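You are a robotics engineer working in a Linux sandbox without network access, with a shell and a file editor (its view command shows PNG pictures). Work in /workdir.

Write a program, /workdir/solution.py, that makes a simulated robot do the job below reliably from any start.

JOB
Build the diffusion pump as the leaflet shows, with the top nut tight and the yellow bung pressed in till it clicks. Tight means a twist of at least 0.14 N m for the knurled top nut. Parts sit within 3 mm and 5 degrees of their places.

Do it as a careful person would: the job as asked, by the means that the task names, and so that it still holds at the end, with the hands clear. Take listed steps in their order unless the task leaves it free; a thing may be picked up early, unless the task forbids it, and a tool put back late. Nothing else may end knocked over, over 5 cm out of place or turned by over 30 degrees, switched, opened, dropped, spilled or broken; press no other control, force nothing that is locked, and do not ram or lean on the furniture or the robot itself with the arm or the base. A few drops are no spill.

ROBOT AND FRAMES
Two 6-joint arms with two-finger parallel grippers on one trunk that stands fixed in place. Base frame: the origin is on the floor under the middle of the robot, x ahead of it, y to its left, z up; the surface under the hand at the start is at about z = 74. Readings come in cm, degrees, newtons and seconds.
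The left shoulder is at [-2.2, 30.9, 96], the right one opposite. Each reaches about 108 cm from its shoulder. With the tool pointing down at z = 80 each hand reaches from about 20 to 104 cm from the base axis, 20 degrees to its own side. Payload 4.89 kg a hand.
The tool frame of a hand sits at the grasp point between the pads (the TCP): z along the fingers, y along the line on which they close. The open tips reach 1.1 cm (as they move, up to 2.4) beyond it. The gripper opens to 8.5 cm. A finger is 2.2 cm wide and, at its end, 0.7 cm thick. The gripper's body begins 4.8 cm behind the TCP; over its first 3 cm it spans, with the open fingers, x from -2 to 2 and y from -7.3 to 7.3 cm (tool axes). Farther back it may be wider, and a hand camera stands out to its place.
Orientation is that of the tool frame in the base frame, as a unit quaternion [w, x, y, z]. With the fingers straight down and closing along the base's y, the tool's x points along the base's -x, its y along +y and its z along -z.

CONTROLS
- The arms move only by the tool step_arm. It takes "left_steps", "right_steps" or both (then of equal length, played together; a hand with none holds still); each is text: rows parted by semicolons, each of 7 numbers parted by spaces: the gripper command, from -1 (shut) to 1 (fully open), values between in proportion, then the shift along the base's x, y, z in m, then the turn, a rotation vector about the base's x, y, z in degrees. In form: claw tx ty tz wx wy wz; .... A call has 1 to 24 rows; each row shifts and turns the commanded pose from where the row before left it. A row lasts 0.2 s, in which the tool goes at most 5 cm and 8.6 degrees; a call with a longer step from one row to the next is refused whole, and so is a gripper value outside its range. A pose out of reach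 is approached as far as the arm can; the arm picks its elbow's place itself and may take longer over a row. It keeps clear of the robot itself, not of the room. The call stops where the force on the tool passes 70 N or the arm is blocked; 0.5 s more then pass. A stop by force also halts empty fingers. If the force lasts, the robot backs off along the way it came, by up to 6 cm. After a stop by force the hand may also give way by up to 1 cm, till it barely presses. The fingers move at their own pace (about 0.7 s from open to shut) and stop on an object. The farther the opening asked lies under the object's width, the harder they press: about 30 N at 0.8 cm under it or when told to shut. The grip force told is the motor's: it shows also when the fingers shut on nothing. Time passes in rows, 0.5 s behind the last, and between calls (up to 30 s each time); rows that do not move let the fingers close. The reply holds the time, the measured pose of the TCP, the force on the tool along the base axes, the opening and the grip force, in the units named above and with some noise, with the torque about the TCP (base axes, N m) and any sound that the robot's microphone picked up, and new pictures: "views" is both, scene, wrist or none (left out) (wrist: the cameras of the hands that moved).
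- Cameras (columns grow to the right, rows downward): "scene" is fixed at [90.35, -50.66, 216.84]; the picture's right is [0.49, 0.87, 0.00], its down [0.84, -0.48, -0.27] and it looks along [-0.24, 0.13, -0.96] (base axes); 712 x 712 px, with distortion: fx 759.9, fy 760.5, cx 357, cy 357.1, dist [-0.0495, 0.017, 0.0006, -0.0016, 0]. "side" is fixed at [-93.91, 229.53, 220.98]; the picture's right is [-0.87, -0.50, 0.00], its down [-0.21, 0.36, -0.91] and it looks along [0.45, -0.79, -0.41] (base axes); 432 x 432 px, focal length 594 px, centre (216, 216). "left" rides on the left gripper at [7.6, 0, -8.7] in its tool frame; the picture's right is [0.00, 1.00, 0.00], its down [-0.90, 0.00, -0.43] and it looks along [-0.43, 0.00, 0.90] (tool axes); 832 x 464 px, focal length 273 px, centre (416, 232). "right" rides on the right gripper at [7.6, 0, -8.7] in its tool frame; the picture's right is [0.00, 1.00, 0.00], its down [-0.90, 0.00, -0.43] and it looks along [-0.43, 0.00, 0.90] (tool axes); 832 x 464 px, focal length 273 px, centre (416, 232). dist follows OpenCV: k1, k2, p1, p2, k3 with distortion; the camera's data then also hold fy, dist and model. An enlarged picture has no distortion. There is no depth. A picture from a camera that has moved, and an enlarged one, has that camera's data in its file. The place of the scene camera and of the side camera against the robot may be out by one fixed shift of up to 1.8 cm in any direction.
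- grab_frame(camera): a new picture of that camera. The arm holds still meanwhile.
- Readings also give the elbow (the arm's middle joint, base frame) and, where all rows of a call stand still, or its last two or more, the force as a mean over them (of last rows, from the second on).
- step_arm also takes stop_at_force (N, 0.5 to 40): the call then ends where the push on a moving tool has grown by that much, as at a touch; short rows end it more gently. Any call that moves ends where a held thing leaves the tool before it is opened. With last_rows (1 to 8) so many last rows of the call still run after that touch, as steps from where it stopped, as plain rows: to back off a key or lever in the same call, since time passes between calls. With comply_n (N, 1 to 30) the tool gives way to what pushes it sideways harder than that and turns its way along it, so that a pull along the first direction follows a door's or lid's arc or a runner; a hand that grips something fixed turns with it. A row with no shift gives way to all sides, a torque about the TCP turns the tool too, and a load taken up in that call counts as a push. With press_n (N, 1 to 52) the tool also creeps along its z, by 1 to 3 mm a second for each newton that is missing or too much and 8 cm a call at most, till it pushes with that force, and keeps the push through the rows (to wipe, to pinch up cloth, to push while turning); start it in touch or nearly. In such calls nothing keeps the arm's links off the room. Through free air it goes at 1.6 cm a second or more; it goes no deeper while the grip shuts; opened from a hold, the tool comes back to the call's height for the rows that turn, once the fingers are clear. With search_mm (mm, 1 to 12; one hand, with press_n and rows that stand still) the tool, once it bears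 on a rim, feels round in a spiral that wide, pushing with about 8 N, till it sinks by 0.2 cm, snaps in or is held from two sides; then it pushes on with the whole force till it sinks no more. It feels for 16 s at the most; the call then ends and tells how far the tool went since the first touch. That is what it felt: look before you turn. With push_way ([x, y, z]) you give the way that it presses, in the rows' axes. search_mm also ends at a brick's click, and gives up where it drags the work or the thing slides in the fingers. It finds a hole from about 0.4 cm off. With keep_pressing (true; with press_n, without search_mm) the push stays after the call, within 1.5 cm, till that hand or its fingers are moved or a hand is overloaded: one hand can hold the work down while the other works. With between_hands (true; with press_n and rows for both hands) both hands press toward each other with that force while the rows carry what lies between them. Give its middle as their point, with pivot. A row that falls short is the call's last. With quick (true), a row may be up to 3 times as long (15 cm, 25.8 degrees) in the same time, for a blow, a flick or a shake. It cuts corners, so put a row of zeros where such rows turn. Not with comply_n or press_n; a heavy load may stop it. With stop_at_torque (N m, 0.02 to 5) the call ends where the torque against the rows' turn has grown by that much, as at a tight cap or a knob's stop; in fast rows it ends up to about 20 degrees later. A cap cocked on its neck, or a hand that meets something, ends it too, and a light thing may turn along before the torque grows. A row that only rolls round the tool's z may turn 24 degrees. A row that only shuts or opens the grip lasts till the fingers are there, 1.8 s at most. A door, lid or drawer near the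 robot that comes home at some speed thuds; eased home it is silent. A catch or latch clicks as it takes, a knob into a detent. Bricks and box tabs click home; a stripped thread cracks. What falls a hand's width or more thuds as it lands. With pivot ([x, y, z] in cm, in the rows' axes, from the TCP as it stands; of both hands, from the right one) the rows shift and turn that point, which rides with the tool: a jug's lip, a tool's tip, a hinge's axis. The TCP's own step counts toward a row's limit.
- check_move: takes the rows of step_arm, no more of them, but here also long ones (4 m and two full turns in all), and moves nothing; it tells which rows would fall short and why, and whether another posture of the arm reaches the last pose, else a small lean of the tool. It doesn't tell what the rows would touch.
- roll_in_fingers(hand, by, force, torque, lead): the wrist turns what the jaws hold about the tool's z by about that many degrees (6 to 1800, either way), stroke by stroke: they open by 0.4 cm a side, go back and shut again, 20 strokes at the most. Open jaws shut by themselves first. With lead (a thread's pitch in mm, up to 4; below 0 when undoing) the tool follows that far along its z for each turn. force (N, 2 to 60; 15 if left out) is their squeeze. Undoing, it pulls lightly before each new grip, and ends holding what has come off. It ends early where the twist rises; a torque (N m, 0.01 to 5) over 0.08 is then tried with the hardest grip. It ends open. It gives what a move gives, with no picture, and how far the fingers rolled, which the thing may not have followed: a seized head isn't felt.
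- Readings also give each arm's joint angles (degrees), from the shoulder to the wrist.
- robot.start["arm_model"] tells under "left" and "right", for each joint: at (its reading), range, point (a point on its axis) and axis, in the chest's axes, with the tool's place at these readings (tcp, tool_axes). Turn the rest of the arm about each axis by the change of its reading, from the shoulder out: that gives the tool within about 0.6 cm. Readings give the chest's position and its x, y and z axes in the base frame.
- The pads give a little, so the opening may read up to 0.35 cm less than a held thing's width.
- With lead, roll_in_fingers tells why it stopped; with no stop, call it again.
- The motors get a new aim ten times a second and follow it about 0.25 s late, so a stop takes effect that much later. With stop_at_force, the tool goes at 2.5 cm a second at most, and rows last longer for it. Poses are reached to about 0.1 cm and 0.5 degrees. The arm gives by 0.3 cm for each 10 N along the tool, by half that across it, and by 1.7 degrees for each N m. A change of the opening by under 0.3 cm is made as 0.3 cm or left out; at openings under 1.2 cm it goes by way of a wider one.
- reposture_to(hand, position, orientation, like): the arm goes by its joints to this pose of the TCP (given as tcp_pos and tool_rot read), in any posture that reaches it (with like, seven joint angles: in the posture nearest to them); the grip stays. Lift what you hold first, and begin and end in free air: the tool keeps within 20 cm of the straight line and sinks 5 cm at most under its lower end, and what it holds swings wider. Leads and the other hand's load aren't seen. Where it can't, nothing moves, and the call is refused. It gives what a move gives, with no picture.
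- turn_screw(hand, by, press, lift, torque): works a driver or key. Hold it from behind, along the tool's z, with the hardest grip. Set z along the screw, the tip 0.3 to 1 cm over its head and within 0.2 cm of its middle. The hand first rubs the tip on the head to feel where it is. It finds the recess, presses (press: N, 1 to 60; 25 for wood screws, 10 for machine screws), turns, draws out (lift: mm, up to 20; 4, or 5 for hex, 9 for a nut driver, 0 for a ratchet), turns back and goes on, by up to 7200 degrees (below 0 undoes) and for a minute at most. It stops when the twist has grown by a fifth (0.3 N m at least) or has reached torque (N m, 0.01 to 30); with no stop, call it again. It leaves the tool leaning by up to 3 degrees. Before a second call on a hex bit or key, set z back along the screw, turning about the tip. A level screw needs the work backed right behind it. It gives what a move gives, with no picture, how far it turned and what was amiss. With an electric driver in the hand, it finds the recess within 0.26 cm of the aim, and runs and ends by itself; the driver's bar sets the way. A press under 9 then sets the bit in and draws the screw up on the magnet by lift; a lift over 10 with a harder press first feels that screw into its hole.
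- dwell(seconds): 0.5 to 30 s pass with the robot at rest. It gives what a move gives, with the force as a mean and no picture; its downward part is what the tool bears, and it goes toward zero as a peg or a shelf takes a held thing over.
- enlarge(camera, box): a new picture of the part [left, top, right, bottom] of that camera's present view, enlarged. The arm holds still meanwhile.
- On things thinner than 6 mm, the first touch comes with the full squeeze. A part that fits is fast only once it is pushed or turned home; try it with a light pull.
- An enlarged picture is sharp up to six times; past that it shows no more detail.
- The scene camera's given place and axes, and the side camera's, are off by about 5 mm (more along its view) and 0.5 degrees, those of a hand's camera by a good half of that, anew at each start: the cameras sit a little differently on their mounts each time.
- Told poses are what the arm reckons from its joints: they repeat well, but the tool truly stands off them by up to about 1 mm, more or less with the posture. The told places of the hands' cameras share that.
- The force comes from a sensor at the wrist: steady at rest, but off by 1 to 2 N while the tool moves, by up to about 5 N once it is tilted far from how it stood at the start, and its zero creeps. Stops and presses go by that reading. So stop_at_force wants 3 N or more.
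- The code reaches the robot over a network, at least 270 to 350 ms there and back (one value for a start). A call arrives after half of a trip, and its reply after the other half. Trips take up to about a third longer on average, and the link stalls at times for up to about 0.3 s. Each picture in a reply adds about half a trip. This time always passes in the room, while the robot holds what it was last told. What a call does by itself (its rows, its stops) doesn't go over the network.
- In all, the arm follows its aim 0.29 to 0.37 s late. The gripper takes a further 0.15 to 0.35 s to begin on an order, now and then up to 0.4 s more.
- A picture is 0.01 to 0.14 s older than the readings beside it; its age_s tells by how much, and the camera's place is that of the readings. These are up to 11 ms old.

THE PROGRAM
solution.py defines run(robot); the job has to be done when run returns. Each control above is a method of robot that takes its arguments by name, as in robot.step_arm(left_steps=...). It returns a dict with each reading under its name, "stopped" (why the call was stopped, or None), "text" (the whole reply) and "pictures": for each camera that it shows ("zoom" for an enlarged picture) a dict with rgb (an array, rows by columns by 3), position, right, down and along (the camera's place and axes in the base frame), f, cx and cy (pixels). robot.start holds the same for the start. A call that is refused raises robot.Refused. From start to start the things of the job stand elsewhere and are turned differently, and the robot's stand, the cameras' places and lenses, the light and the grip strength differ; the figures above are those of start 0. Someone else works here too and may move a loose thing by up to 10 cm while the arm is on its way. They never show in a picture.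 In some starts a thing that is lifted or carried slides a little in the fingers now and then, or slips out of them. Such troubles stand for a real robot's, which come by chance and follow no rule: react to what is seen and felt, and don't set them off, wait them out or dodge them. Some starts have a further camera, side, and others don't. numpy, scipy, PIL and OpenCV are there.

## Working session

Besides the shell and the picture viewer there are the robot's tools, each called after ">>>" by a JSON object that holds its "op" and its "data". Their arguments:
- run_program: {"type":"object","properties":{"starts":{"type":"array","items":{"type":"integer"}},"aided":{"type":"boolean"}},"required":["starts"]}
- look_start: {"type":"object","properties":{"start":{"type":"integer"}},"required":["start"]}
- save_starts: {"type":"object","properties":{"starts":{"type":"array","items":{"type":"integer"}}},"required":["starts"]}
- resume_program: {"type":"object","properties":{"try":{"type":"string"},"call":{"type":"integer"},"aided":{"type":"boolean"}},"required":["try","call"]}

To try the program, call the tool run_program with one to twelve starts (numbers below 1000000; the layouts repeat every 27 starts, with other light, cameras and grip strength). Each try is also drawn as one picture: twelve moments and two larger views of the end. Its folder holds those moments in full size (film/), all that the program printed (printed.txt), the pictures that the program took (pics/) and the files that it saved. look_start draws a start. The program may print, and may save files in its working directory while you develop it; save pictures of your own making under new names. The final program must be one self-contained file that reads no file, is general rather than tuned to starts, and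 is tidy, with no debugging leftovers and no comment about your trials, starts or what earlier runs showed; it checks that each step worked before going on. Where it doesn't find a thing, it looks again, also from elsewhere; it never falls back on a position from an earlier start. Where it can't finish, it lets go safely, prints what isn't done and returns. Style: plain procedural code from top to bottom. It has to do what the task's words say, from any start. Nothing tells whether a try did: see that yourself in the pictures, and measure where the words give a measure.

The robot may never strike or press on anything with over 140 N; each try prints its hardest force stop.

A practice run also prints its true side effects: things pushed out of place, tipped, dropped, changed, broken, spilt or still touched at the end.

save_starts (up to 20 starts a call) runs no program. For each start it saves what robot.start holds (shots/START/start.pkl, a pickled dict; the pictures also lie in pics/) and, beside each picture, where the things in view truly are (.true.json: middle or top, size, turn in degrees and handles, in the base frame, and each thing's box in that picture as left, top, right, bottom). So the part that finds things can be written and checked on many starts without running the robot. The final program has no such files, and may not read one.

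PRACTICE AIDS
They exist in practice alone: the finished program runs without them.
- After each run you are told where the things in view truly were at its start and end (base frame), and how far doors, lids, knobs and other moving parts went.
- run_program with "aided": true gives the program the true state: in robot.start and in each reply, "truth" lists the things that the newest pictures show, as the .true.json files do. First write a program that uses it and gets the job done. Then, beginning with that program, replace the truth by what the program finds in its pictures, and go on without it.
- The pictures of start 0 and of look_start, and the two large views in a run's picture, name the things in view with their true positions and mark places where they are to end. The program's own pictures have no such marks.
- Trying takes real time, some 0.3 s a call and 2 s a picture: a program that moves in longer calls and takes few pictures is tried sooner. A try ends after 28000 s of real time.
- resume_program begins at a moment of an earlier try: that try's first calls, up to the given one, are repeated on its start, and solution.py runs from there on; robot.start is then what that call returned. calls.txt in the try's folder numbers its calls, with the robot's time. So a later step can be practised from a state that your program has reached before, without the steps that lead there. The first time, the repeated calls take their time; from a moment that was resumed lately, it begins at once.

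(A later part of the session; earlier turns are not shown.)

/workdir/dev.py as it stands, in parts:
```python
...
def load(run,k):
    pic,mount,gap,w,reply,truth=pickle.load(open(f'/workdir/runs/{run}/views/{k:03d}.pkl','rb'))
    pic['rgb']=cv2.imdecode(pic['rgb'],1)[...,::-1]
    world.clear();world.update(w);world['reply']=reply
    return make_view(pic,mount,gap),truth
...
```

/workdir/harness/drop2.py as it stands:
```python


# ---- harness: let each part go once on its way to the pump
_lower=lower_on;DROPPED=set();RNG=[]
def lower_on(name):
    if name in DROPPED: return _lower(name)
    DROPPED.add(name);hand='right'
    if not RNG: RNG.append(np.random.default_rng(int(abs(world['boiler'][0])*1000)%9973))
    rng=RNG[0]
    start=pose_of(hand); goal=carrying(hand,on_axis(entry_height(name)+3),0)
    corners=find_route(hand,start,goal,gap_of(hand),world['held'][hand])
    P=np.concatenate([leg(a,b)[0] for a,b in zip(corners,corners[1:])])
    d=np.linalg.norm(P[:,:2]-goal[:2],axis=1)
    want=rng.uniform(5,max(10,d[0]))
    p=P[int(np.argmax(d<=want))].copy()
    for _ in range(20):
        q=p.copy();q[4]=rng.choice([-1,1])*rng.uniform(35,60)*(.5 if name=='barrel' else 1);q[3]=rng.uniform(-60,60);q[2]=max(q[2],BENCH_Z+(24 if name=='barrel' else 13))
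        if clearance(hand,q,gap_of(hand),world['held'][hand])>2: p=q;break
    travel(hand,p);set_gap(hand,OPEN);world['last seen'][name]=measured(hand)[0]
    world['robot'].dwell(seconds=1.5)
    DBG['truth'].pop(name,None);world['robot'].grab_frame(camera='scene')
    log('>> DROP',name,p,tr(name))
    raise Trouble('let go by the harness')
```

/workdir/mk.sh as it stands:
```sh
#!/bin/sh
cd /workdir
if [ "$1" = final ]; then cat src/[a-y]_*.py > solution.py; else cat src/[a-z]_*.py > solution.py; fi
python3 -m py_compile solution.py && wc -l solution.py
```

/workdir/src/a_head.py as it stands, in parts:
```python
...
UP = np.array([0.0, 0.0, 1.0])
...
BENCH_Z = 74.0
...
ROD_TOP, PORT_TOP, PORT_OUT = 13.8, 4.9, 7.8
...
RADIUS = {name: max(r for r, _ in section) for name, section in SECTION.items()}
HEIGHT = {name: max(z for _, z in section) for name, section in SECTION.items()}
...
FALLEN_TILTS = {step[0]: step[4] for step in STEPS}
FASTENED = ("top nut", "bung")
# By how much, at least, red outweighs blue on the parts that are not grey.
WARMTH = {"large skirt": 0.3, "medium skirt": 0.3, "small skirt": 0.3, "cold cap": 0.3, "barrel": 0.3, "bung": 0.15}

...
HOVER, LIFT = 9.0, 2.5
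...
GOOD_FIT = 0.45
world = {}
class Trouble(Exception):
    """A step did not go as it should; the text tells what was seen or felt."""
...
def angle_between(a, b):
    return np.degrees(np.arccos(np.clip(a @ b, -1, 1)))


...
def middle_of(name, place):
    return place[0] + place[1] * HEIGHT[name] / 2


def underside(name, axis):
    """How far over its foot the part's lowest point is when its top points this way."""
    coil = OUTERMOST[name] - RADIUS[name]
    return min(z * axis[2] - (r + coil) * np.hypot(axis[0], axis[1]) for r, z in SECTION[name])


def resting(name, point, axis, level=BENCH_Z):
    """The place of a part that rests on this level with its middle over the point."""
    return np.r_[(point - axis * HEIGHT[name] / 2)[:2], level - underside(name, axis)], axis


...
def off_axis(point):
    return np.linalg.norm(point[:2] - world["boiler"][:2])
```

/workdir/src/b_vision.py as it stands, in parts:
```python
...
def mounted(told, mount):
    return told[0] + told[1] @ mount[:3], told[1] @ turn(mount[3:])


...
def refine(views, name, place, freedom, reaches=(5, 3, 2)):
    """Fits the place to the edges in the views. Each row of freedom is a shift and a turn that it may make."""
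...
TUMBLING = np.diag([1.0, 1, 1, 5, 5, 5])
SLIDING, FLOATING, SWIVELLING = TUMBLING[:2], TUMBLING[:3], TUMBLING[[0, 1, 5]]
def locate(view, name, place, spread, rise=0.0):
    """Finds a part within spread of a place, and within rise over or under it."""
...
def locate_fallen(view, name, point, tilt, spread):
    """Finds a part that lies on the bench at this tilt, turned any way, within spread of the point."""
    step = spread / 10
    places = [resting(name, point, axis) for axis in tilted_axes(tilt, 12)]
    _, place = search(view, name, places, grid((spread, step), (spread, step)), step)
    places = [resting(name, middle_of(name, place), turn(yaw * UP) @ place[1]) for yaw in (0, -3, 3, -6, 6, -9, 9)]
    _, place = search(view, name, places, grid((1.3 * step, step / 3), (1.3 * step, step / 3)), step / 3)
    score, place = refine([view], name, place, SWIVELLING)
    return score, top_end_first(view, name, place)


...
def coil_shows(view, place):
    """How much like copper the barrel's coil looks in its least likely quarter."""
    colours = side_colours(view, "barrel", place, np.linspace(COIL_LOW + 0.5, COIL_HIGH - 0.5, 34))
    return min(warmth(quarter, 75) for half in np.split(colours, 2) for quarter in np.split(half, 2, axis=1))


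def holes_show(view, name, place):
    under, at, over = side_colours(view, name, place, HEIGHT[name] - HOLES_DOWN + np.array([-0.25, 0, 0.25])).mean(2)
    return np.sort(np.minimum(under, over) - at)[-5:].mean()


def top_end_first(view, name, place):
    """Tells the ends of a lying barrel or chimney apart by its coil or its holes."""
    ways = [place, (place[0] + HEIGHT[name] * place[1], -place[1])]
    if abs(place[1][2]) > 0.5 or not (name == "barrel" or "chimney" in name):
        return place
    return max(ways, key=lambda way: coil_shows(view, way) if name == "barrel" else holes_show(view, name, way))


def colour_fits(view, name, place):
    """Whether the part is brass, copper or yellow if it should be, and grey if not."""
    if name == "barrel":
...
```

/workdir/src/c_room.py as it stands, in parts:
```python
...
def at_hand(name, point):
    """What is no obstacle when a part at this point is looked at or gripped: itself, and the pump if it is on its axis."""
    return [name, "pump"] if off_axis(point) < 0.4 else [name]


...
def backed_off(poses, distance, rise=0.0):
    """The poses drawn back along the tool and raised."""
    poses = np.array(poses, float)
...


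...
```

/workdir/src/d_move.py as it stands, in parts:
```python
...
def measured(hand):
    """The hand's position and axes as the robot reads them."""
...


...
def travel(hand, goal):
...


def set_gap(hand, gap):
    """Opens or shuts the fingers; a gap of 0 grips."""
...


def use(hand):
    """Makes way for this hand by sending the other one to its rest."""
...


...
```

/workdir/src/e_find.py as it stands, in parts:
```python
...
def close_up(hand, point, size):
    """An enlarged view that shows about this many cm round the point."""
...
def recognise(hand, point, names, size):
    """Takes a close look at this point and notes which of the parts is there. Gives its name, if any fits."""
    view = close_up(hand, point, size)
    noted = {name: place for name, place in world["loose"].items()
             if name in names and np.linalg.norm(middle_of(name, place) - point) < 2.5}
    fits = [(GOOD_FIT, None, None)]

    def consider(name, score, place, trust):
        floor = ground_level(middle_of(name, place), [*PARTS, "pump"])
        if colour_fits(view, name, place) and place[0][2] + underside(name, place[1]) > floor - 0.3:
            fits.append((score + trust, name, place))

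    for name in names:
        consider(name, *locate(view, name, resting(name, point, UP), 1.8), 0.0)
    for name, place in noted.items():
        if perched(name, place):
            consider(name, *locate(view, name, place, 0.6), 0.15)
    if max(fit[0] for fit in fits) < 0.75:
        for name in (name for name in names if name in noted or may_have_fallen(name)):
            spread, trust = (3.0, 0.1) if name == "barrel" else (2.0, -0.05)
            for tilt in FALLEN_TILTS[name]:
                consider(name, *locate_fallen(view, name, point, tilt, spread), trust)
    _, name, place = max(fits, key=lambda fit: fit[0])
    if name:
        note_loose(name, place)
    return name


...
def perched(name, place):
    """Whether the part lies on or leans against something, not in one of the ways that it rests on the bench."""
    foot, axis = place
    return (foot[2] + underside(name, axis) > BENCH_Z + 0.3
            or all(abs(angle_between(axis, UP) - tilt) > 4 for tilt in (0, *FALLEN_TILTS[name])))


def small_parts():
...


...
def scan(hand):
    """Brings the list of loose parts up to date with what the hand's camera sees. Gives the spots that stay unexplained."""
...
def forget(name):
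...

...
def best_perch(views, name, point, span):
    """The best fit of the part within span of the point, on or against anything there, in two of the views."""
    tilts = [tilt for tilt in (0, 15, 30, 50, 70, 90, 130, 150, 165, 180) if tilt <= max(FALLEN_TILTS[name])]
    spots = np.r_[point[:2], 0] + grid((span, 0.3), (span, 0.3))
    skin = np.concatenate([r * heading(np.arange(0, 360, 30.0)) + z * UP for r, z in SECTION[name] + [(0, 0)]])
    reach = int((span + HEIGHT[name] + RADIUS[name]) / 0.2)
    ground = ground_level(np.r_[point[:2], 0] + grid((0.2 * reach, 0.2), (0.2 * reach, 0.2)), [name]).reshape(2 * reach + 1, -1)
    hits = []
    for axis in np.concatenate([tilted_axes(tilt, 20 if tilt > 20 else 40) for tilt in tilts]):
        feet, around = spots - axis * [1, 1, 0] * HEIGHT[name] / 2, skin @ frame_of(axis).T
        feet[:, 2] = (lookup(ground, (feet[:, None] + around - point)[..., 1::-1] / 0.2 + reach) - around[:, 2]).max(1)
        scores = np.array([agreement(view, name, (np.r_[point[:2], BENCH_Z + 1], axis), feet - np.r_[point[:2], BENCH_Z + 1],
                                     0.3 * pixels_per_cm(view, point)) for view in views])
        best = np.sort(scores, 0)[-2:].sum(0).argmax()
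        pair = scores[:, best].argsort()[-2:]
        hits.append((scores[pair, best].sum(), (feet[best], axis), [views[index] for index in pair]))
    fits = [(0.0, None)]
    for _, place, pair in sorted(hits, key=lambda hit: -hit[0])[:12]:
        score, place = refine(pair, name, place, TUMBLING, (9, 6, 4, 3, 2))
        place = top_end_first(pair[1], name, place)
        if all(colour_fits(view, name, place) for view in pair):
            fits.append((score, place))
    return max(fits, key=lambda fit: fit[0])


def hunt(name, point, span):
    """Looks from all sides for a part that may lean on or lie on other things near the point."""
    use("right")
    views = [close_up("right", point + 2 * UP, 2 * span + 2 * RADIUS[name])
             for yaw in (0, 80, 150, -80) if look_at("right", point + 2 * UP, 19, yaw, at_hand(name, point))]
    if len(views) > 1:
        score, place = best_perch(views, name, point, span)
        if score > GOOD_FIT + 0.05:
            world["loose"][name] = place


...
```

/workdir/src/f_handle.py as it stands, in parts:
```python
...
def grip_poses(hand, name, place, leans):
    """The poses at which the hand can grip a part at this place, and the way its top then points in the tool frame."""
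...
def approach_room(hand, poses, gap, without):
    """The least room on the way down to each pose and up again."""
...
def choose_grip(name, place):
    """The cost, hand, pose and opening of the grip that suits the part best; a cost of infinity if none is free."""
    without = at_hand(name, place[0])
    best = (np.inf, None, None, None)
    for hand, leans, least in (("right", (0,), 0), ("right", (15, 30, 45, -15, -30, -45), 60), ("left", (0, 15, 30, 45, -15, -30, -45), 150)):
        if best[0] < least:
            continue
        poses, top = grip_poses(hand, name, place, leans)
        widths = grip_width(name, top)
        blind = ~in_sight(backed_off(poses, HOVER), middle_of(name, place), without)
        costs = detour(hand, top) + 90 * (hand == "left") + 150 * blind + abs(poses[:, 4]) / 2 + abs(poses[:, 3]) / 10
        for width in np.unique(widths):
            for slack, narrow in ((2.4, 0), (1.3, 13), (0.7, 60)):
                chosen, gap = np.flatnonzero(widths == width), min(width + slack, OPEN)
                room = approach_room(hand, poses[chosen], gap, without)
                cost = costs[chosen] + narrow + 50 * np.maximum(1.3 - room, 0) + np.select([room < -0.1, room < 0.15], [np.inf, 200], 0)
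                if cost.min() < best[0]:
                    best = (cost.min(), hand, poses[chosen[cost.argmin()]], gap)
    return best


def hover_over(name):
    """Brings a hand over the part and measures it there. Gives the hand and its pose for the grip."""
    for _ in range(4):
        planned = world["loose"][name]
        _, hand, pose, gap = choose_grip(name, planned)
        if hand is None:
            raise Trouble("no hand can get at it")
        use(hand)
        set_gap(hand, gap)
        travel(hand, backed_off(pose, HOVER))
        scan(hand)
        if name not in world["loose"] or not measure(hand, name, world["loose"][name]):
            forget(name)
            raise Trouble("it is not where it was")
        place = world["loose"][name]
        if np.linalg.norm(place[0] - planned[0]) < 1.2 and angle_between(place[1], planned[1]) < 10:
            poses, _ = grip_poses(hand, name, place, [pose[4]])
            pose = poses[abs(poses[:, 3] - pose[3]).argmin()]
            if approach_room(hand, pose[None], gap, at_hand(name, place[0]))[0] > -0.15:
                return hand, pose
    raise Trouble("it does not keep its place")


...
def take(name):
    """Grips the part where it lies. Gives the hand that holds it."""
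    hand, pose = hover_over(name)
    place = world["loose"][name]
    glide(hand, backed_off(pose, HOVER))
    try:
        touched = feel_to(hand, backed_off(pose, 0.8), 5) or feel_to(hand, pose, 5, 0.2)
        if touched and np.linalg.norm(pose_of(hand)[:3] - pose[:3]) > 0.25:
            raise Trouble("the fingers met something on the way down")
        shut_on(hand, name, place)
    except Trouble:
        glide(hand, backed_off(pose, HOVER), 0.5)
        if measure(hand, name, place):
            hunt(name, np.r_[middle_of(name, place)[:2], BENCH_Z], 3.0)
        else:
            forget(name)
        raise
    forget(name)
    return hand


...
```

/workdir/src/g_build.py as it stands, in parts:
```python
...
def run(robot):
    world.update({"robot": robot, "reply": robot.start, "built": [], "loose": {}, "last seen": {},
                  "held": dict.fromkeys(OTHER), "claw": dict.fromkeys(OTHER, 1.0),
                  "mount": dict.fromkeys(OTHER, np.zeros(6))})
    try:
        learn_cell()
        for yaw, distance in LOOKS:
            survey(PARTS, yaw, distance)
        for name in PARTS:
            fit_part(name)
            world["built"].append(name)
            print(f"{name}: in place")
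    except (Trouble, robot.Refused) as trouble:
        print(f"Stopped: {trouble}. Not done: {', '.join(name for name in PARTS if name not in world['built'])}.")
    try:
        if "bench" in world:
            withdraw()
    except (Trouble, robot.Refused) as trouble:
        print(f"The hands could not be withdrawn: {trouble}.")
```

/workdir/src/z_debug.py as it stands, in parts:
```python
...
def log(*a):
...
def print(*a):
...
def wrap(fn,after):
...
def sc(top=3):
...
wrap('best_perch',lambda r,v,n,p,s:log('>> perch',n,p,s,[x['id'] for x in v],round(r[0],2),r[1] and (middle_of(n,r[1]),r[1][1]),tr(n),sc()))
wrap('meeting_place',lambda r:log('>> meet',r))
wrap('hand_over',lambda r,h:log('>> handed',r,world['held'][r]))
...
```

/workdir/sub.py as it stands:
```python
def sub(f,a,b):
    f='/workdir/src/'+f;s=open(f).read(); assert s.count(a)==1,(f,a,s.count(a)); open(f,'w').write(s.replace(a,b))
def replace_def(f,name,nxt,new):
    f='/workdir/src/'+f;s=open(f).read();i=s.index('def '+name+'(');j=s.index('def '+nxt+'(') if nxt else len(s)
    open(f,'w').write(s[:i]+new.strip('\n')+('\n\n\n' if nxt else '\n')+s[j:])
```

```bash
cd /workdir; python3 - <<'EOF'
from sub import *
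sub('a_head.py','''FASTENED = ("top nut", "bung")
''','''FASTENED = ("top nut", "bung")
SAME_BOTH_WAYS = ("splash plate", "large chimney", "top nut")
''')
sub('a_head.py','''def underside(''','''def end_for_end(name, place):
    return place[0] + place[1] * HEIGHT[name], -place[1]


def underside(''')
replace_def('b_vision.py','top_end_first','colour_fits','''
def top_end_first(view, name, place):
    """Turns the place of a barrel or chimney end for end where its coil or its holes show that to be right."""
    other = end_for_end(name, place)
    if name == "barrel":
        return other if coil_shows(view, other) > coil_shows(view, place) + 0.1 else place
    if "chimney" in name:
        return other if holes_show(view, name, other) > holes_show(view, name, place) + 8 else place
    return place
''')
sub('b_vision.py','''    score, place = refine([view], name, place, SWIVELLING)
    return score, top_end_first(view, name, place)
''','''    score, place = refine([view], name, place, SWIVELLING)
    return score, top_end_first(view, name, place)
''')
sub('e_find.py','''        consider(name, *locate(view, name, resting(name, point, UP), 1.8), 0.0)
''','''        score, place = locate(view, name, resting(name, point, UP), 1.8)
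        consider(name, score, top_end_first(view, name, place) if name in world["last seen"] else place, 0.0)
''')
sub('e_find.py','for tilt in (0, *FALLEN_TILTS[name])','for tilt in (0, 180, *FALLEN_TILTS[name])')
replace_def('e_find.py','measure','note_loose','''
def view_size(name):
    return 17 if name == "barrel" else 2 * RADIUS[name] + 4


def measure(hand, name, place):
    """Takes a close look at a part near this place and notes where it is. Tells whether it was there."""
    return recognise(hand, middle_of(name, place), [name] if name == "barrel" else small_parts(), view_size(name)) == name


def learn_left_camera(name, place):
    """Learns how the left camera sits on its hand, from a part that the right camera has measured."""
    view = close_up("left", middle_of(name, place), view_size(name))
    _, seen = locate(view, name, place, 0.9, 0.9)
    score, seen = refine([view], name, seen, TUMBLING[[0, 1, 2, 5]], (8, 5, 3, 2))
    if score > GOOD_FIT + 0.1:
        world["mount"]["left"] = np.r_[(middle_of(name, place) - middle_of(name, seen)) @ view["told"][1], 0, 0, 0]
''')
sub('e_find.py','''        if all(colour_fits(view, name, place) for view in pair):
''','''        middle = middle_of(name, place)
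        in_the_rod = off_axis(middle) < 1 and middle[2] < BENCH_Z + ROD_TOP
        if not in_the_rod and all(colour_fits(view, name, place) for view in pair):
''')
sub('e_find.py','if score > GOOD_FIT + 0.05:','if score > GOOD_FIT + 0.1:')
sub('f_handle.py','''        for width in np.unique(widths):
''','''        costs += sum(40 * (abs(poses[:, 3] - yaw) < 25) for *tried, yaw in world["failed grips"] if tried == [name, hand])
        for width in np.unique(widths):
''')
replace_def('f_handle.py','hover_over','shut_on','''
def like_places(name):
    """The part's place, and the same end for end if it lies on its side and its ends are alike."""
    place = world["loose"][name]
    return [place, end_for_end(name, place)] if name in SAME_BOTH_WAYS and place[1][2] < 0.7 else [place]


def hover_over(name):
    """Brings a hand over the part and measures it there. Gives the hand, its pose for the grip and the part's place."""
    for _ in range(4):
        _, hand, pose, gap, planned = min(((*choose_grip(name, place), place) for place in like_places(name)), key=lambda grip: grip[0])
        if hand is None:
            raise Trouble("no hand can get at it")
        use(hand)
        set_gap(hand, gap)
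        travel(hand, backed_off(pose, HOVER))
        if not world["mount"][hand].any():
            learn_left_camera(name, planned)
        scan(hand)
        if name not in world["loose"] or not measure(hand, name, world["loose"][name]):
            world["failed grips"].append((name, hand, pose[3]))
            forget(name)
            raise Trouble("it is not where it was")
        place = min(like_places(name), key=lambda place: angle_between(place[1], planned[1]))
        if np.linalg.norm(place[0] - planned[0]) < 1.2 and angle_between(place[1], planned[1]) < 10:
            poses, _ = grip_poses(hand, name, place, [pose[4]])
            pose = poses[abs(poses[:, 3] - pose[3]).argmin()]
            if approach_room(hand, pose[None], gap, at_hand(name, place[0]))[0] > -0.15:
                return hand, pose, place
    raise Trouble("it does not keep its place")
''')
sub('f_handle.py','''    hand, pose = hover_over(name)
    place = world["loose"][name]
''','''    hand, pose, place = hover_over(name)
''')
sub('f_handle.py','''        if measure(hand, name, place):
            hunt(''','''        if measure(hand, name, place):
            world["failed grips"].append((name, hand, pose[3]))
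            hunt(''')
sub('g_build.py','''"loose": {}, "last seen": {},
''','''"loose": {}, "last seen": {}, "failed grips": [],
''')
sub('z_debug.py',"wrap('meeting_place'","wrap('learn_left_camera',lambda r,*a:log('>> left camera',world['mount']['left'],sc()))\nwrap('meeting_place'")
EOF
./mk.sh; cat > t19.py <<'EOF'
from dev import *
import dev
n='medium chimney'
v,t=load('014_start13',86);dev.close_up=lambda *a:v
learn_left_camera(n,world['loose'][n]);print(world['mount']['left'])
m=world['mount']['left']
v,t=load('014_start13',90);v['eye'],v['axes']=mounted(v['told'],m)
print(measure('left',n,world['loose'][n]),world['loose'][n],middle_of(n,world['loose'][n]),t[n]['centre'])
EOF
python3 t19.py
```

```text
1696 solution.py
[-0.183  0.118 -0.649  0.     0.     0.   ]
True (array([79.554, -2.044, 75.3  ]), array([-0.992, -0.126, -0.   ])) [78.462 -2.183 75.3  ] [78.4, -2.3, 75.2]
```

```bash
cd /workdir; sed -i 's/rng.uniform(35,60)/rng.uniform(20,48)/' harness/drop2.py; ./mk.sh; cat harness/drop2.py >> solution.py; python3 -m py_compile solution.py
```

```text
1696 solution.py
```

>>> {"op": "run_program", "data": {"starts": [13,1,2,4,6,7], "aided": true}}

```text
start 13: the program ran to its end; ended at 1294 s after 534 calls; force stops 0; side effects: dp medium skirt is still touched; dp medium skirt was dropped, not set down; dp large skirt was dropped, not set down; dp large chimney was dropped, not set down; dp splash was dropped, not set down; picture: runs/015_start13/film.png
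truly, at the start (base frame, cm): splash plate middle [75.3, -19.7, 74.4], turned -171.0 degrees; large chimney middle [83.2, -36.8, 75.2], turned 28.0 degrees; large jet skirt middle [52.2, -35.6, 74.7], turned 31.0 degrees; medium chimney middle [91.5, -3.0, 75.1], turned 124.0 degrees; medium jet skirt middle [59.5, -26.6, 74.7], turned -5.0 degrees; small chimney middle [77.2, -27.4, 75.0], turned 0.0 degrees; small jet skirt middle [72.6, -47.6, 74.7], turned -4.0 degrees; copper cold cap middle [68.6, -74.9, 74.8], turned -136.0 degrees; pump barrel middle [57.6, -18.1, 80.2], turned -121.0 degrees; knurled top nut middle [76.4, -55.6, 74.6], turned -124.0 degrees; inlet bung middle [51.5, -57.5, 75.2], turned -119.0 degrees; cap middle [11.7, -69.5, 92.7], turned -171.0 degrees
truly, at the end (base frame, cm): splash plate middle [71.6, -36.0, 77.8], turned -166.0 degrees; large chimney middle [71.6, -36.0, 79.5], turned 145.0 degrees; large jet skirt middle [71.7, -36.0, 80.5], turned -130.0 degrees; medium chimney middle [71.7, -36.0, 82.4], turned 164.0 degrees; medium jet skirt middle [3.0, -9.1, 15.8], turned -94.0 degrees; small chimney middle [77.2, -27.4, 75.0], turned 0.0 degrees; small jet skirt middle [72.6, -47.6, 74.7], turned -4.0 degrees; copper cold cap middle [68.6, -74.9, 74.8], turned -136.0 degrees; pump barrel middle [57.6, -18.1, 80.2], turned -121.0 degrees; knurled top nut middle [76.4, -55.6, 74.6], turned -124.0 degrees; inlet bung middle [51.5, -57.5, 75.2], turned -119.0 degrees
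splash plate: let go by the harness
large chimney: let go by the harness
large skirt: let go by the harness
medium chimney: let go by the harness
medium skirt: let go by the harness
Stopped: the medium skirt could not be fitted. Not done: medium skirt, small chimney, small skirt, top nut, cold cap, barrel, bung.
built 4 t 1293.5 views 196 real 804

start 1: the program ran to its end; ended at 443 s after 210 calls; force stops 0; side effects: dp large skirt was dropped, not set down; dp large chimney was dropped, not set down; dp splash was dropped, not set down; picture: runs/015_start1/film.png
truly, at the start (base frame, cm): splash plate middle [77.9, -2.3, 74.4], turned 65.0 degrees; large chimney middle [50.8, -27.1, 75.2], turned 12.0 degrees; large jet skirt middle [63.7, -45.9, 74.7], turned -16.0 degrees; medium chimney middle [68.3, -6.7, 75.1], turned 163.0 degrees; medium jet skirt middle [79.7, -48.8, 74.7], turned -47.0 degrees; small chimney middle [62.6, -2.9, 75.0], turned 103.0 degrees; small jet skirt middle [65.5, -54.1, 74.7], turned -63.0 degrees; copper cold cap middle [81.2, -69.4, 74.8], turned -46.0 degrees; pump barrel middle [67.5, -17.6, 80.2], turned -167.0 degrees; knurled top nut middle [52.9, -45.1, 74.6], turned 170.0 degrees; inlet bung middle [80.7, -37.6, 75.2], turned 142.0 degrees
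truly, at the end (base frame, cm): splash plate middle [71.6, -30.9, 77.8], turned 79.0 degrees; large chimney middle [71.7, -31.0, 79.5], turned -32.0 degrees; large jet skirt middle [71.6, -31.0, 80.5], turned -104.0 degrees; medium chimney middle [66.8, -17.3, 75.2], turned 30.0 degrees; medium jet skirt middle [79.7, -48.8, 74.7], turned -47.0 degrees; small chimney middle [62.6, -2.9, 75.0], turned 103.0 degrees; small jet skirt middle [65.5, -54.1, 74.7], turned -63.0 degrees; copper cold cap middle [81.2, -69.4, 74.8], turned -46.0 degrees; pump barrel middle [67.5, -17.6, 80.2], turned -167.0 degrees; knurled top nut middle [52.9, -45.1, 74.6], turned 170.0 degrees; inlet bung middle [80.7, -37.6, 75.2], turned 142.0 degrees; cap middle [11.7, -64.5, 92.7], turned -171.0 degrees
splash plate: let go by the harness
large chimney: let go by the harness
large skirt: let go by the harness
medium chimney: let go by the harness
medium chimney: no hand can get at it
medium chimney: no hand can get at it
medium chimney: no hand can get at it
medium chimney: no hand can get at it
medium chimney: no hand can get at it
medium chimney: no hand can get at it
medium chimney: no hand can get at it
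medium chimney: no hand can get at it
medium chimney: no hand can get at it
medium chimney: no hand can get at it
medium chimney: no hand can get at it
medium chimney: no hand can get at it
medium chimney: no hand can get at it
medium chimney: no hand can get at it
medium chimney: no hand can get at it
Stopped: the medium chimney could not be fitted. Not done: medium chimney, medium skirt, small chimney, small skirt, top nut, cold cap, barrel, bung.
built 3 t 442.5 views 69 real 282

start 2: the program ran to its end; ended at 612 s after 283 calls; force stops 0; side effects: dp splash was dropped, not set down; dp medium skirt was dropped, not set down; dp large skirt was dropped, not set down; dp large chimney was dropped, not set down; picture: runs/015_start2/film.png
truly, at the start (base frame, cm): splash plate middle [73.4, -40.9, 74.4], turned -3.0 degrees; large chimney middle [57.1, -19.4, 75.2], turned -104.0 degrees; large jet skirt middle [64.1, -47.2, 74.7], turned -164.0 degrees; medium chimney middle [55.5, -27.7, 75.1], turned 99.0 degrees; medium jet skirt middle [63.6, -73.2, 74.7], turned -107.0 degrees; small chimney middle [67.2, 5.1, 75.0], turned 85.0 degrees; small jet skirt middle [76.6, -28.3, 74.7], turned 68.0 degrees; copper cold cap middle [87.4, -57.6, 74.8], turned 152.0 degrees; pump barrel middle [50.5, -1.2, 80.2], turned 35.0 degrees; knurled top nut middle [49.8, -30.3, 74.6], turned -130.0 degrees; inlet bung middle [57.3, -57.3, 75.2], turned -20.0 degrees
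truly, at the end (base frame, cm): splash plate middle [66.6, -30.9, 77.8], turned 176.0 degrees; large chimney middle [66.6, -31.0, 79.5], turned -24.0 degrees; large jet skirt middle [66.5, -31.0, 80.5], turned -24.0 degrees; medium chimney middle [66.6, -30.9, 82.4], turned 43.0 degrees; medium jet skirt middle [28.2, -70.3, 75.9], turned -6.0 degrees; small chimney middle [67.2, 5.1, 75.0], turned 85.0 degrees; small jet skirt middle [77.6, -19.5, 74.7], turned 66.0 degrees; copper cold cap middle [87.4, -57.6, 74.8], turned 152.0 degrees; pump barrel middle [50.5, -1.2, 80.2], turned 35.0 degrees; knurled top nut middle [49.8, -30.3, 74.6], turned -130.0 degrees; inlet bung middle [57.3, -57.3, 75.2], turned -20.0 degrees
splash plate: let go by the harness
large chimney: let go by the harness
large skirt: let go by the harness
medium chimney: let go by the harness
medium skirt: let go by the harness
medium skirt: no hand can get at it
medium skirt: no hand can get at it
medium skirt: no hand can get at it
medium skirt: no hand can get at it
medium skirt: no hand can get at it
medium skirt: no hand can get at it
medium skirt: no hand can get at it
medium skirt: no hand can get at it
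medium skirt: no hand can get at it
medium skirt: no hand can get at it
medium skirt: no hand can get at it
medium skirt: no hand can get at it
medium skirt: no hand can get at it
medium skirt: no hand can get at it
medium skirt: no hand can get at it
Stopped: the medium skirt could not be fitted. Not done: medium skirt, small chimney, small skirt, top nut, cold cap, barrel, bung.
built 4 t 611.6 views 83 real 395

start 4: the program ran to its end; ended at 1179 s after 508 calls; force stops 0; side effects: dp splash was dropped, not set down; dp large skirt was dropped, not set down; dp medium skirt was dropped, not set down; dp large chimney was dropped, not set down; picture: runs/015_start4/film.png
truly, at the start (base frame, cm): splash plate middle [73.9, -11.5, 74.4], turned 129.0 degrees; large chimney middle [80.3, 0.6, 75.2], turned 160.0 degrees; large jet skirt middle [76.3, -59.5, 74.7], turned -142.0 degrees; medium chimney middle [57.7, -37.4, 75.1], turned -93.0 degrees; medium jet skirt middle [79.0, -72.2, 74.7], turned 109.0 degrees; small chimney middle [64.8, -17.2, 75.0], turned 13.0 degrees; small jet skirt middle [66.9, -47.6, 74.7], turned 91.0 degrees; copper cold cap middle [78.6, -44.7, 74.8], turned -114.0 degrees; pump barrel middle [56.6, -5.2, 80.2], turned 107.0 degrees; knurled top nut middle [60.2, -57.0, 74.6], turned -7.0 degrees; inlet bung middle [64.6, -39.2, 75.2], turned 108.0 degrees; cap middle [11.7, -64.5, 92.7], turned -171.0 degrees
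truly, at the end (base frame, cm): splash plate middle [71.6, -31.0, 77.8], turned 94.0 degrees; large chimney middle [71.6, -31.0, 79.5], turned -13.0 degrees; large jet skirt middle [71.7, -30.9, 80.5], turned 175.0 degrees; medium chimney middle [71.7, -31.0, 82.4], turned -178.0 degrees; medium jet skirt middle [71.7, -31.0, 83.3], turned 26.0 degrees; small chimney middle [71.6, -31.0, 85.1], turned 34.0 degrees; small jet skirt middle [15.9, -7.4, 5.3], turned -12.0 degrees; copper cold cap middle [79.1, -44.6, 74.8], turned -110.0 degrees; pump barrel middle [56.6, -5.2, 80.2], turned 107.0 degrees; knurled top nut middle [60.2, -57.0, 74.6], turned -7.0 degrees; inlet bung middle [64.6, -39.2, 75.2], turned 108.0 degrees; cap middle [11.7, -64.5, 92.7], turned -171.0 degrees
splash plate: let go by the harness
large chimney: let go by the harness
large skirt: let go by the harness
medium chimney: let go by the harness
medium chimney: caught 4.9 cm too high
medium skirt: let go by the harness
small chimney: let go by the harness
small skirt: let go by the harness
Stopped: the small skirt could not be fitted. Not done: small skirt, top nut, cold cap, barrel, bung.
built 6 t 1178.9 views 172 real 750

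start 6: the program ran to its end; ended at 1942 s after 814 calls; force stops 1, the hardest at 105 N; side effects: dp large skirt was dropped, not set down; dp splash was dropped, not set down; dp medium skirt was dropped, not set down; picture: runs/015_start6/film.png
truly, at the start (base frame, cm): splash plate middle [48.2, -15.7, 74.4], turned 131.0 degrees; large chimney middle [61.3, 5.4, 75.2], turned -90.0 degrees; large jet skirt middle [46.0, -54.2, 74.7], turned -143.0 degrees; medium chimney middle [73.3, -42.1, 75.1], turned 99.0 degrees; medium jet skirt middle [76.0, -53.1, 74.7], turned -34.0 degrees; small chimney middle [56.8, -43.2, 75.0], turned 24.0 degrees; small jet skirt middle [92.4, -54.8, 74.7], turned 83.0 degrees; copper cold cap middle [68.3, -42.9, 74.8], turned -2.0 degrees; pump barrel middle [55.0, -24.6, 80.2], turned -8.0 degrees; knurled top nut middle [80.8, -58.9, 74.6], turned 1.0 degrees; inlet bung middle [63.8, -54.0, 75.2], turned -8.0 degrees
truly, at the end (base frame, cm): splash plate middle [66.6, -31.0, 77.8], turned 134.0 degrees; large chimney middle [66.6, -31.0, 79.5], turned 171.0 degrees; large jet skirt middle [66.6, -31.0, 80.5], turned 47.0 degrees; medium chimney middle [66.7, -31.0, 82.4], turned 130.0 degrees; medium jet skirt middle [66.6, -31.0, 83.3], turned -11.0 degrees; small chimney middle [63.8, -16.0, 75.0], turned 108.0 degrees; copper cold cap middle [66.8, -46.1, 74.8], turned 6.0 degrees; pump barrel middle [55.0, -24.6, 80.2], turned -8.0 degrees; knurled top nut middle [80.8, -58.9, 74.6], turned 1.0 degrees; inlet bung middle [63.8, -54.0, 75.2], turned -8.0 degrees
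splash plate: let go by the harness
large chimney: let go by the harness
large skirt: the fingers shut to 0.0 cm, which is not its width
large skirt: let go by the harness
medium chimney: let go by the harness
medium chimney: the arm was stopped: stopped in row 2 (right hand): the force on the tool passed its limit at 105 N (the readings are from after the stop); the commanded pose is now the measured one
medium skirt: let go by the harness
small chimney: let go by the harness
small chimney: the fingers shut to 2.2 cm, which is not its width
small chimney: the fingers shut to 2.2 cm, which is not its width
small chimney: the fingers shut to 2.2 cm, which is not its width
small chimney: the fingers shut to 2.2 cm, which is not its width
small chimney: the fingers shut to 2.2 cm, which is not its width
small chimney: the fingers shut to 2.2 cm, which is not its width
small chimney: the fingers shut to 2.2 cm, which is not its width
small chimney: the fingers shut to 2.2 cm, which is not its width
small chimney: the fingers shut to 2.2 cm, which is not its width
small chimney: the fingers shut to 2.2 cm, which is not its width
small chimney: the fingers shut to 2.2 cm, which is not its width
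small chimney: the fingers shut to 2.2 cm, which is not its width
small chimney: the fingers shut to 2.2 cm, which is not its width
small chimney: the fingers shut to 2.2 cm, which is not its width
small chimney: the fingers shut to 2.2 cm, which is not its width
Stopped: the small chimney could not be fitted. Not done: small chimney, small skirt, top nut, cold cap, barrel, bung.
built 5 t 1942.2 views 156 real 964

start 7: the program ran to its end; ended at 1880 s after 829 calls; force stops 0; side effects: dp large skirt was dropped, not set down; dp splash was dropped, not set down; dp large chimney was dropped, not set down; dp medium skirt was dropped, not set down; picture: runs/015_start7/film.png
truly, at the start (base frame, cm): splash plate middle [63.3, -13.5, 74.4], turned 99.0 degrees; large chimney middle [87.2, -31.3, 75.2], turned 74.0 degrees; large jet skirt middle [100.3, -62.7, 74.7], turned -104.0 degrees; medium chimney middle [79.8, -17.5, 75.1], turned -80.0 degrees; medium jet skirt middle [59.8, -60.1, 74.7], turned -76.0 degrees; small chimney middle [75.3, 0.2, 75.0], turned 5.0 degrees; small jet skirt middle [84.8, -51.7, 74.7], turned 48.0 degrees; copper cold cap middle [73.1, -48.8, 74.8], turned 132.0 degrees; pump barrel middle [63.1, 5.0, 80.2], turned -105.0 degrees; knurled top nut middle [78.8, -54.2, 74.6], turned 53.0 degrees; inlet bung middle [71.4, -18.7, 75.2], turned -151.0 degrees; cap middle [16.7, -64.5, 92.7], turned -171.0 degrees; lab bottle middle [16.7, -64.5, 86.6], turned -171.0 degrees
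truly, at the end (base frame, cm): 
splash plate: let go by the harness
large chimney: the fingers met something on the way down
large chimney: let go by the harness
large skirt: let go by the harness
medium chimney: the medium chimney slipped out of the fingers
medium skirt: the medium skirt slipped out of the fingers
medium skirt: let go by the harness
medium skirt: the arm was stopped: stopped in row 21 (right hand): the arm was blocked (forearm on something outside); the commanded pose is now the measured one
small chimney: let go by the harness
small skirt: let go by the harness
top nut: let go by the harness
top nut: the fingers shut to 0.0 cm, which is not its width
top nut: the fingers shut to 0.0 cm, which is not its width
top nut: the fingers shut to 0.0 cm, which is not its width
top nut: the fingers shut to 0.0 cm, which is not its width
top nut: the fingers shut to 0.0 cm, which is not its width
top nut: the fingers shut to 0.0 cm, which is not its width
top nut: the top nut slipped out of the fingers
top nut: the top nut slipped out of the fingers
top nut: the fingers shut to 0.0 cm, which is not its width
top nut: the fingers shut to 0.0 cm, which is not its width
Stopped: the top nut could not be fitted. Not done: top nut, cold cap, barrel, bung.
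built 7 t 1879.9 views 204 real 838
```

```bash
cd /workdir; f(){ grep -v "let go by" | uniq | cut -c1-270; }; echo == 6; grep -B8 -A3 "passed its limit at 105" runs/015_start6/log.txt | f | head -14; echo == 7; grep -B9 -A4 "forearm on" runs/015_start7/log.txt | f | head -16; echo == 6b;  sed -n '/DROP small chimney/,$p' runs/015_start6/log.txt | grep -v "look \[" | f | head -14; echo == 7b;  sed -n '/DROP top nut/,$p' runs/015_start7/log.txt | grep -v "look \[" | f | head -14; grep "DROP" runs/015_start{1,2,4,13}/log.txt | grep -v "splash\|large" | cut -c1-200
```

```text
== 6
[251 490]   shut right cold cap [ 68.42 -42.98  76.53 -67.41  -0.32] 3.28 (array([0.01, 0.  , 2.55]), array([ 0.01,  0.  , -1.  ]))
[255 496]   held cold cap [ 0.01 -0.04  0.01] tilt -0.3 v75 cold cap:0.82 cold cap:0.83 cold cap:0.83 mid [ 66.76 -46.05  86.35] TRUE [66.7, -46.0, 86.3] 1 gap 3.28
[258 501]     step_arm stopped in row 12 (right hand): FORCE [] [66.85, -46.08, 76.56] [-0.5, 0.3, 0.0] [0.0, -0.08, 0.01] 3.28
[260 508] >> set down right [ 66.79 -46.09  85.49 -59.75  -0.37]
[260 508] grip medium chimney (np.float64(63.571319218469576), 'right', array([ 68.5 , -39.28,  77.1 , 142.5 ,   0.  ]), np.float64(5.0))
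[265 519]   recognise right [ 68.5  -39.28  75.1 ] medium chimney v77 medium chimney:0.77 top nut:0.21 small skirt:0.18 [ 68.47 -39.28  75.1 ] [0. 0. 1.] TRUE [68.5, -39.3, 75.1] 0
[269 530]   shut right medium chimney [ 68.36 -39.4   77.14 142.55   0.51] 2.6 (array([0.07, 0.  , 3.1 ]), array([-0.01, -0.  , -1.  ]))
[271 532]     step_arm stopped in row 2 (right hand): the force on the tool passed its limit at 105 N (the readings are from after the stop) [] [68.36, -39.4, 77.25] [-1.7, -0.9, -1.3] [0.07, -0.21, 0.01] 2.6
[271 533] >> medium chimney: the arm was stopped: stopped in row 2 (right hand): the force on the tool passed its limit at 105 N (the readings are from after the stop); the commanded pose is now the measured one
[275 541]   held medium chimney [ 0.05  0.04 -0.  ] tilt 0.5 v78 medium chimney:0.81 medium chimney:0.87 medium chimney:0.87 mid [ 54.78 -37.08  86.63] TRUE [54.8, -37.1, 86.6] 0 gap 2.6
[278 546]     step_arm stopped in row 10 (right hand): FORCE [] [54.79, -37.0, 77.14] [-0.4, 0.0, 0.6] [-0.02, -0.08, 0.02] 2.6
[280 553] >> set down right [ 54.89 -37.08  86.09 150.34   0.83]
== 7
[320 668] >> DROP medium skirt [ 70.43 -37.88  94.5   13.52  35.43] TRUE [71.7, -39.1, 74.7] 180
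[321 674] look [ 70.39 -37.95 105.95  -0.23   0.23] True
[323 674]   recognise right [ 71.81 -39.5   75.2 ] medium skirt v86 medium skirt:0.87 cold cap:0.73 small skirt:0.47 [ 71.75 -39.15  74.75] [ 0.  0. -1.] TRUE [71.7, -39.1, 74.7] 180
[323 674] grip medium skirt (np.float64(141.0040232472016), 'right', array([ 71.42, -39.4 ,  76.65,  37.5 ,  15.  ]), np.float64(6.199999999999999))
[327 681]   recognise right [ 71.75 -39.15  74.75] medium skirt v88 medium skirt:0.84 cold cap:0.55 small chimney:0.46 [ 71.68 -39.2   74.75] [ 0.  0. -1.] TRUE [71.7, -39.1, 74.7] 180
[331 692]   shut right medium skirt [ 71.38 -39.5   76.66  37.53  15.34] 3.73 (array([-0.1 ,  0.  ,  1.23]), array([0.26, 0.  , 0.96]))
[333 696] >> meet (array([49.46,  9.13, 92.  ]), np.float64(50.0))
[334 696]     step_arm stopped in row 21 (right hand): the arm was blocked (forearm on something outside) [] [54.01, 2.58, 91.65] [0.0, -0.4, 0.1] [-0.09, 0.13, 0.01] 3.73
[334 702] >> medium skirt: the arm was stopped: stopped in row 21 (right hand): the arm was blocked (forearm on something outside); the commanded pose is now the measured one
[336 707]   held medium skirt [-0.06 -0.11 -1.21] tilt -164.7 v89 medium skirt:0.75 medium skirt:0.75 medium skirt:0.75 mid [ 63.02 -32.59  85.89] TRUE [63.1, -32.4, 85.8] 179 gap 3.7
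[339 712]     step_arm stopped in row 13 (right hand): FORCE [] [64.3, -31.01, 76.68] [-0.3, -0.7, 1.9] [0.09, -0.02, 0.0] 3.7
[341 721] >> set down right [ 62.63 -32.64  85.42  45.03  15.21]
[341 721] grip medium skirt (np.float64(120.0), 'right', array([ 64.67, -30.79,  76.44,   0.  ,   0.  ]), np.float64(6.199999999999999))
== 6b
[356 700] >> DROP small chimney [ 58.3  -41.5   89.18  24.46 -40.64] TRUE [60.6, -40.4, 75.0] 180
[359 706]   recognise right [ 60.77 -40.42  75.2 ] small chimney v96 small chimney:0.74 small skirt:0.44 top nut:0.38 [ 60.59 -40.47  75.  ] [-0. -0. -1.] TRUE [60.6, -40.4, 75.0] 180
[359 706] grip small chimney (np.float64(123.75), 'right', array([ 60.59, -40.47,  76.59,  37.5 ,   0.  ]), np.float64(4.2))
[363 712]   recognise right [ 60.59 -40.47  75.  ] small chimney v98 small chimney:0.77 top nut:0.31 small skirt:0.27 [ 60.58 -40.47  75.  ] [-0. -0. -1.] TRUE [60.6, -40.4, 75.0] 180
[367 723]   shut right small chimney [ 60.62 -40.48  76.61  37.45  -0.44] 1.76 (array([0.02, 0.  , 0.62]), array([-0.01,  0.  ,  1.  ]))
[369 727] >> meet (array([48.75,  2.95, 92.  ]), np.float64(30.0))
[374 738]   held small chimney [ 0.05 -0.04 -2.51] tilt 179.6 v99 small chimney:0.51 small chimney:0.68 small chimney:0.68 mid [48.61  2.8  92.9 ] TRUE [48.8, 2.9, 92.9] 90 gap 1.76
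[384 774] >> small chimney: the fingers shut to 2.2 cm, which is not its width
[387 784]   held small chimney [ 0.05 -0.06 -2.51] tilt 179.6 v100 small chimney:0.72 small chimney:0.74 small chimney:0.73 mid [ 63.78 -16.06  86.5 ] TRUE [63.8, -16.0, 86.4] 179 gap 1.76
[390 789]     step_arm stopped in row 10 (right hand): FORCE [] [63.86, -15.99, 76.62] [-0.4, -0.4, 0.0] [0.08, -0.05, 0.03] 1.76
[392 796] >> set down right [ 63.81 -16.03  85.59  -0.    -0.23]
[392 796] grip small chimney (np.float64(120.0), 'right', array([ 63.75, -16.05,  76.59,   0.  ,   0.  ]), np.float64(4.2))
[396 800]   recognise right [ 63.75 -16.05  75.  ] small chimney v102 small chimney:0.73 top nut:0.31 small skirt:0.26 [ 63.86 -16.05  75.  ] [-0. -0. -1.] TRUE [63.8, -16.0, 75.0] 180
[400 811]   shut right small chimney [ 63.89 -15.98  76.6    0.11  -0.34] 1.72 (array([0.03, 0.  , 0.59]), array([-0.01, -0.  ,  1.  ]))
== 7b
[548 1214] >> DROP top nut [ 78.21 -48.81  89.36   5.92  21.78] TRUE [80.8, -47.7, 75.0] 90
[551 1220]   recognise right [ 81.01 -47.63  75.2 ] top nut v125 top nut:0.68 top nut:0.37 cold cap:0.14 [ 80.8  -47.71  75.1 ] [-0.99 -0.14  0.  ] TRUE [80.8, -47.7, 75.0] 90
[551 1220] grip top nut (np.float64(200.8313091582667), 'right', array([ 80.5 , -47.76,  76.82,   8.31,   0.  ]), np.float64(4.6))
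[551 1220] grip top nut (np.float64(200.8313091582667), 'right', array([ 81.1 , -47.67,  76.82,   8.31,   0.  ]), np.float64(4.6))
[555 1226]   recognise right [ 80.8  -47.71  75.1 ] top nut v127 top nut:0.8 top nut:0.23 bung:0.18 [ 80.75 -47.74  75.1 ] [0.99 0.15 0.  ] TRUE [80.8, -47.7, 75.0] 90
[559 1238]   shut right top nut [ 80.45 -47.8   76.77   8.49  -0.11] 2.21 (array([-0.9 , -0.  ,  1.64]), array([1., 0., 0.]))
[563 1245]   held top nut [-0.94 -0.13 -0.99] tilt -90.1 v128 top nut:0.77 top nut:0.74 top nut:0.74 mid [ 67.79 -42.91  86.56] TRUE [67.8, -42.8, 86.5] 89 gap 2.21
[566 1251]     step_arm stopped in row 10 (right hand): FORCE [] [67.55, -42.57, 76.78] [0.4, -0.3, 1.7] [0.07, 0.07, -0.02] 2.21
[568 1259] >> set down right [ 67.59 -42.57  85.75 -29.8   -0.16]
[568 1259] grip top nut (np.float64(85.4796166366626), 'right', array([ 66.14, -41.86,  76.64, -29.8 ,  45.  ]), np.float64(4.6))
[568 1259] grip top nut (np.float64(121.21256935600229), 'right', array([ 69.33, -43.69,  76.64, -29.8 , -45.  ]), np.float64(4.6))
[572 1263]   recognise right [ 67.73 -42.78  75.1 ] top nut v130 top nut:0.68 top nut:0.18 cold cap:0.15 [ 67.52 -42.63  75.1 ] [ 0.88 -0.47  0.  ] TRUE [67.9, -42.8, 75.0] 90
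[579 1280]   recognise right [ 67.52 -42.63  75.1 ] top nut v131 top nut:0.68 top nut:0.18 cold cap:0.16 [ 69.11 -44.33  75.1 ] [-0.88 -0.47  0.  ] TRUE [69.5, -44.5, 75.0] 90
[588 1303] >> perch top nut [ 67.52 -42.63  74.  ] 3.0 [132, 133, 134, 135] 0.64 (array([ 69.43, -44.53,  75.21]), array([-0.89, -0.46,  0.01])) TRUE [69.5, -44.5, 75.0] 90 v135 top nut:0.64 top nut:0.64 top nut:0.32
runs/015_start1/log.txt:[173 343] >> DROP medium chimney [ 70.01 -19.43  94.5  -48.98 -24.97] TRUE [66.8, -17.3, 75.2] 90
runs/015_start2/log.txt:[206 416] >> DROP medium chimney [ 58.47 -28.51  91.08   0.82 -46.61] TRUE [60.3, -28.6, 75.4] 165
runs/015_start2/log.txt:[245 494] >> DROP medium skirt [ 64.14 -66.12  88.8   31.41 -38.41] TRUE [28.2, -70.3, 75.9] 90
runs/015_start4/log.txt:[180 345] >> DROP medium chimney [ 61.67 -35.36  90.11  53.31  25.11] TRUE [66.7, -22.5, 75.2] 90
runs/015_start4/log.txt:[247 488] >> DROP medium skirt [ 74.17 -45.71  91.27 -13.77  20.63] TRUE [75.7, -46.4, 74.7] 0
runs/015_start4/log.txt:[287 566] >> DROP small chimney [ 67.73 -22.97  90.65  28.96 -26.06] TRUE [57.7, -26.3, 75.0] 0
runs/015_start4/log.txt:[324 636] >> DROP small skirt [ 69.6  -37.5   94.5  -10.43 -23.79] TRUE [15.9, -7.4, 5.3] 180
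runs/015_start13/log.txt:[245 502] >> DROP medium chimney [ 71.69 -25.93  90.71 -48.07 -33.52] TRUE [67.8, -23.7, 75.2] 90
runs/015_start13/log.txt:[325 674] >> DROP medium skirt [ 67.96 -33.05  94.5   37.21 -32.28] TRUE [3.0, -9.1, 15.8] 105
```

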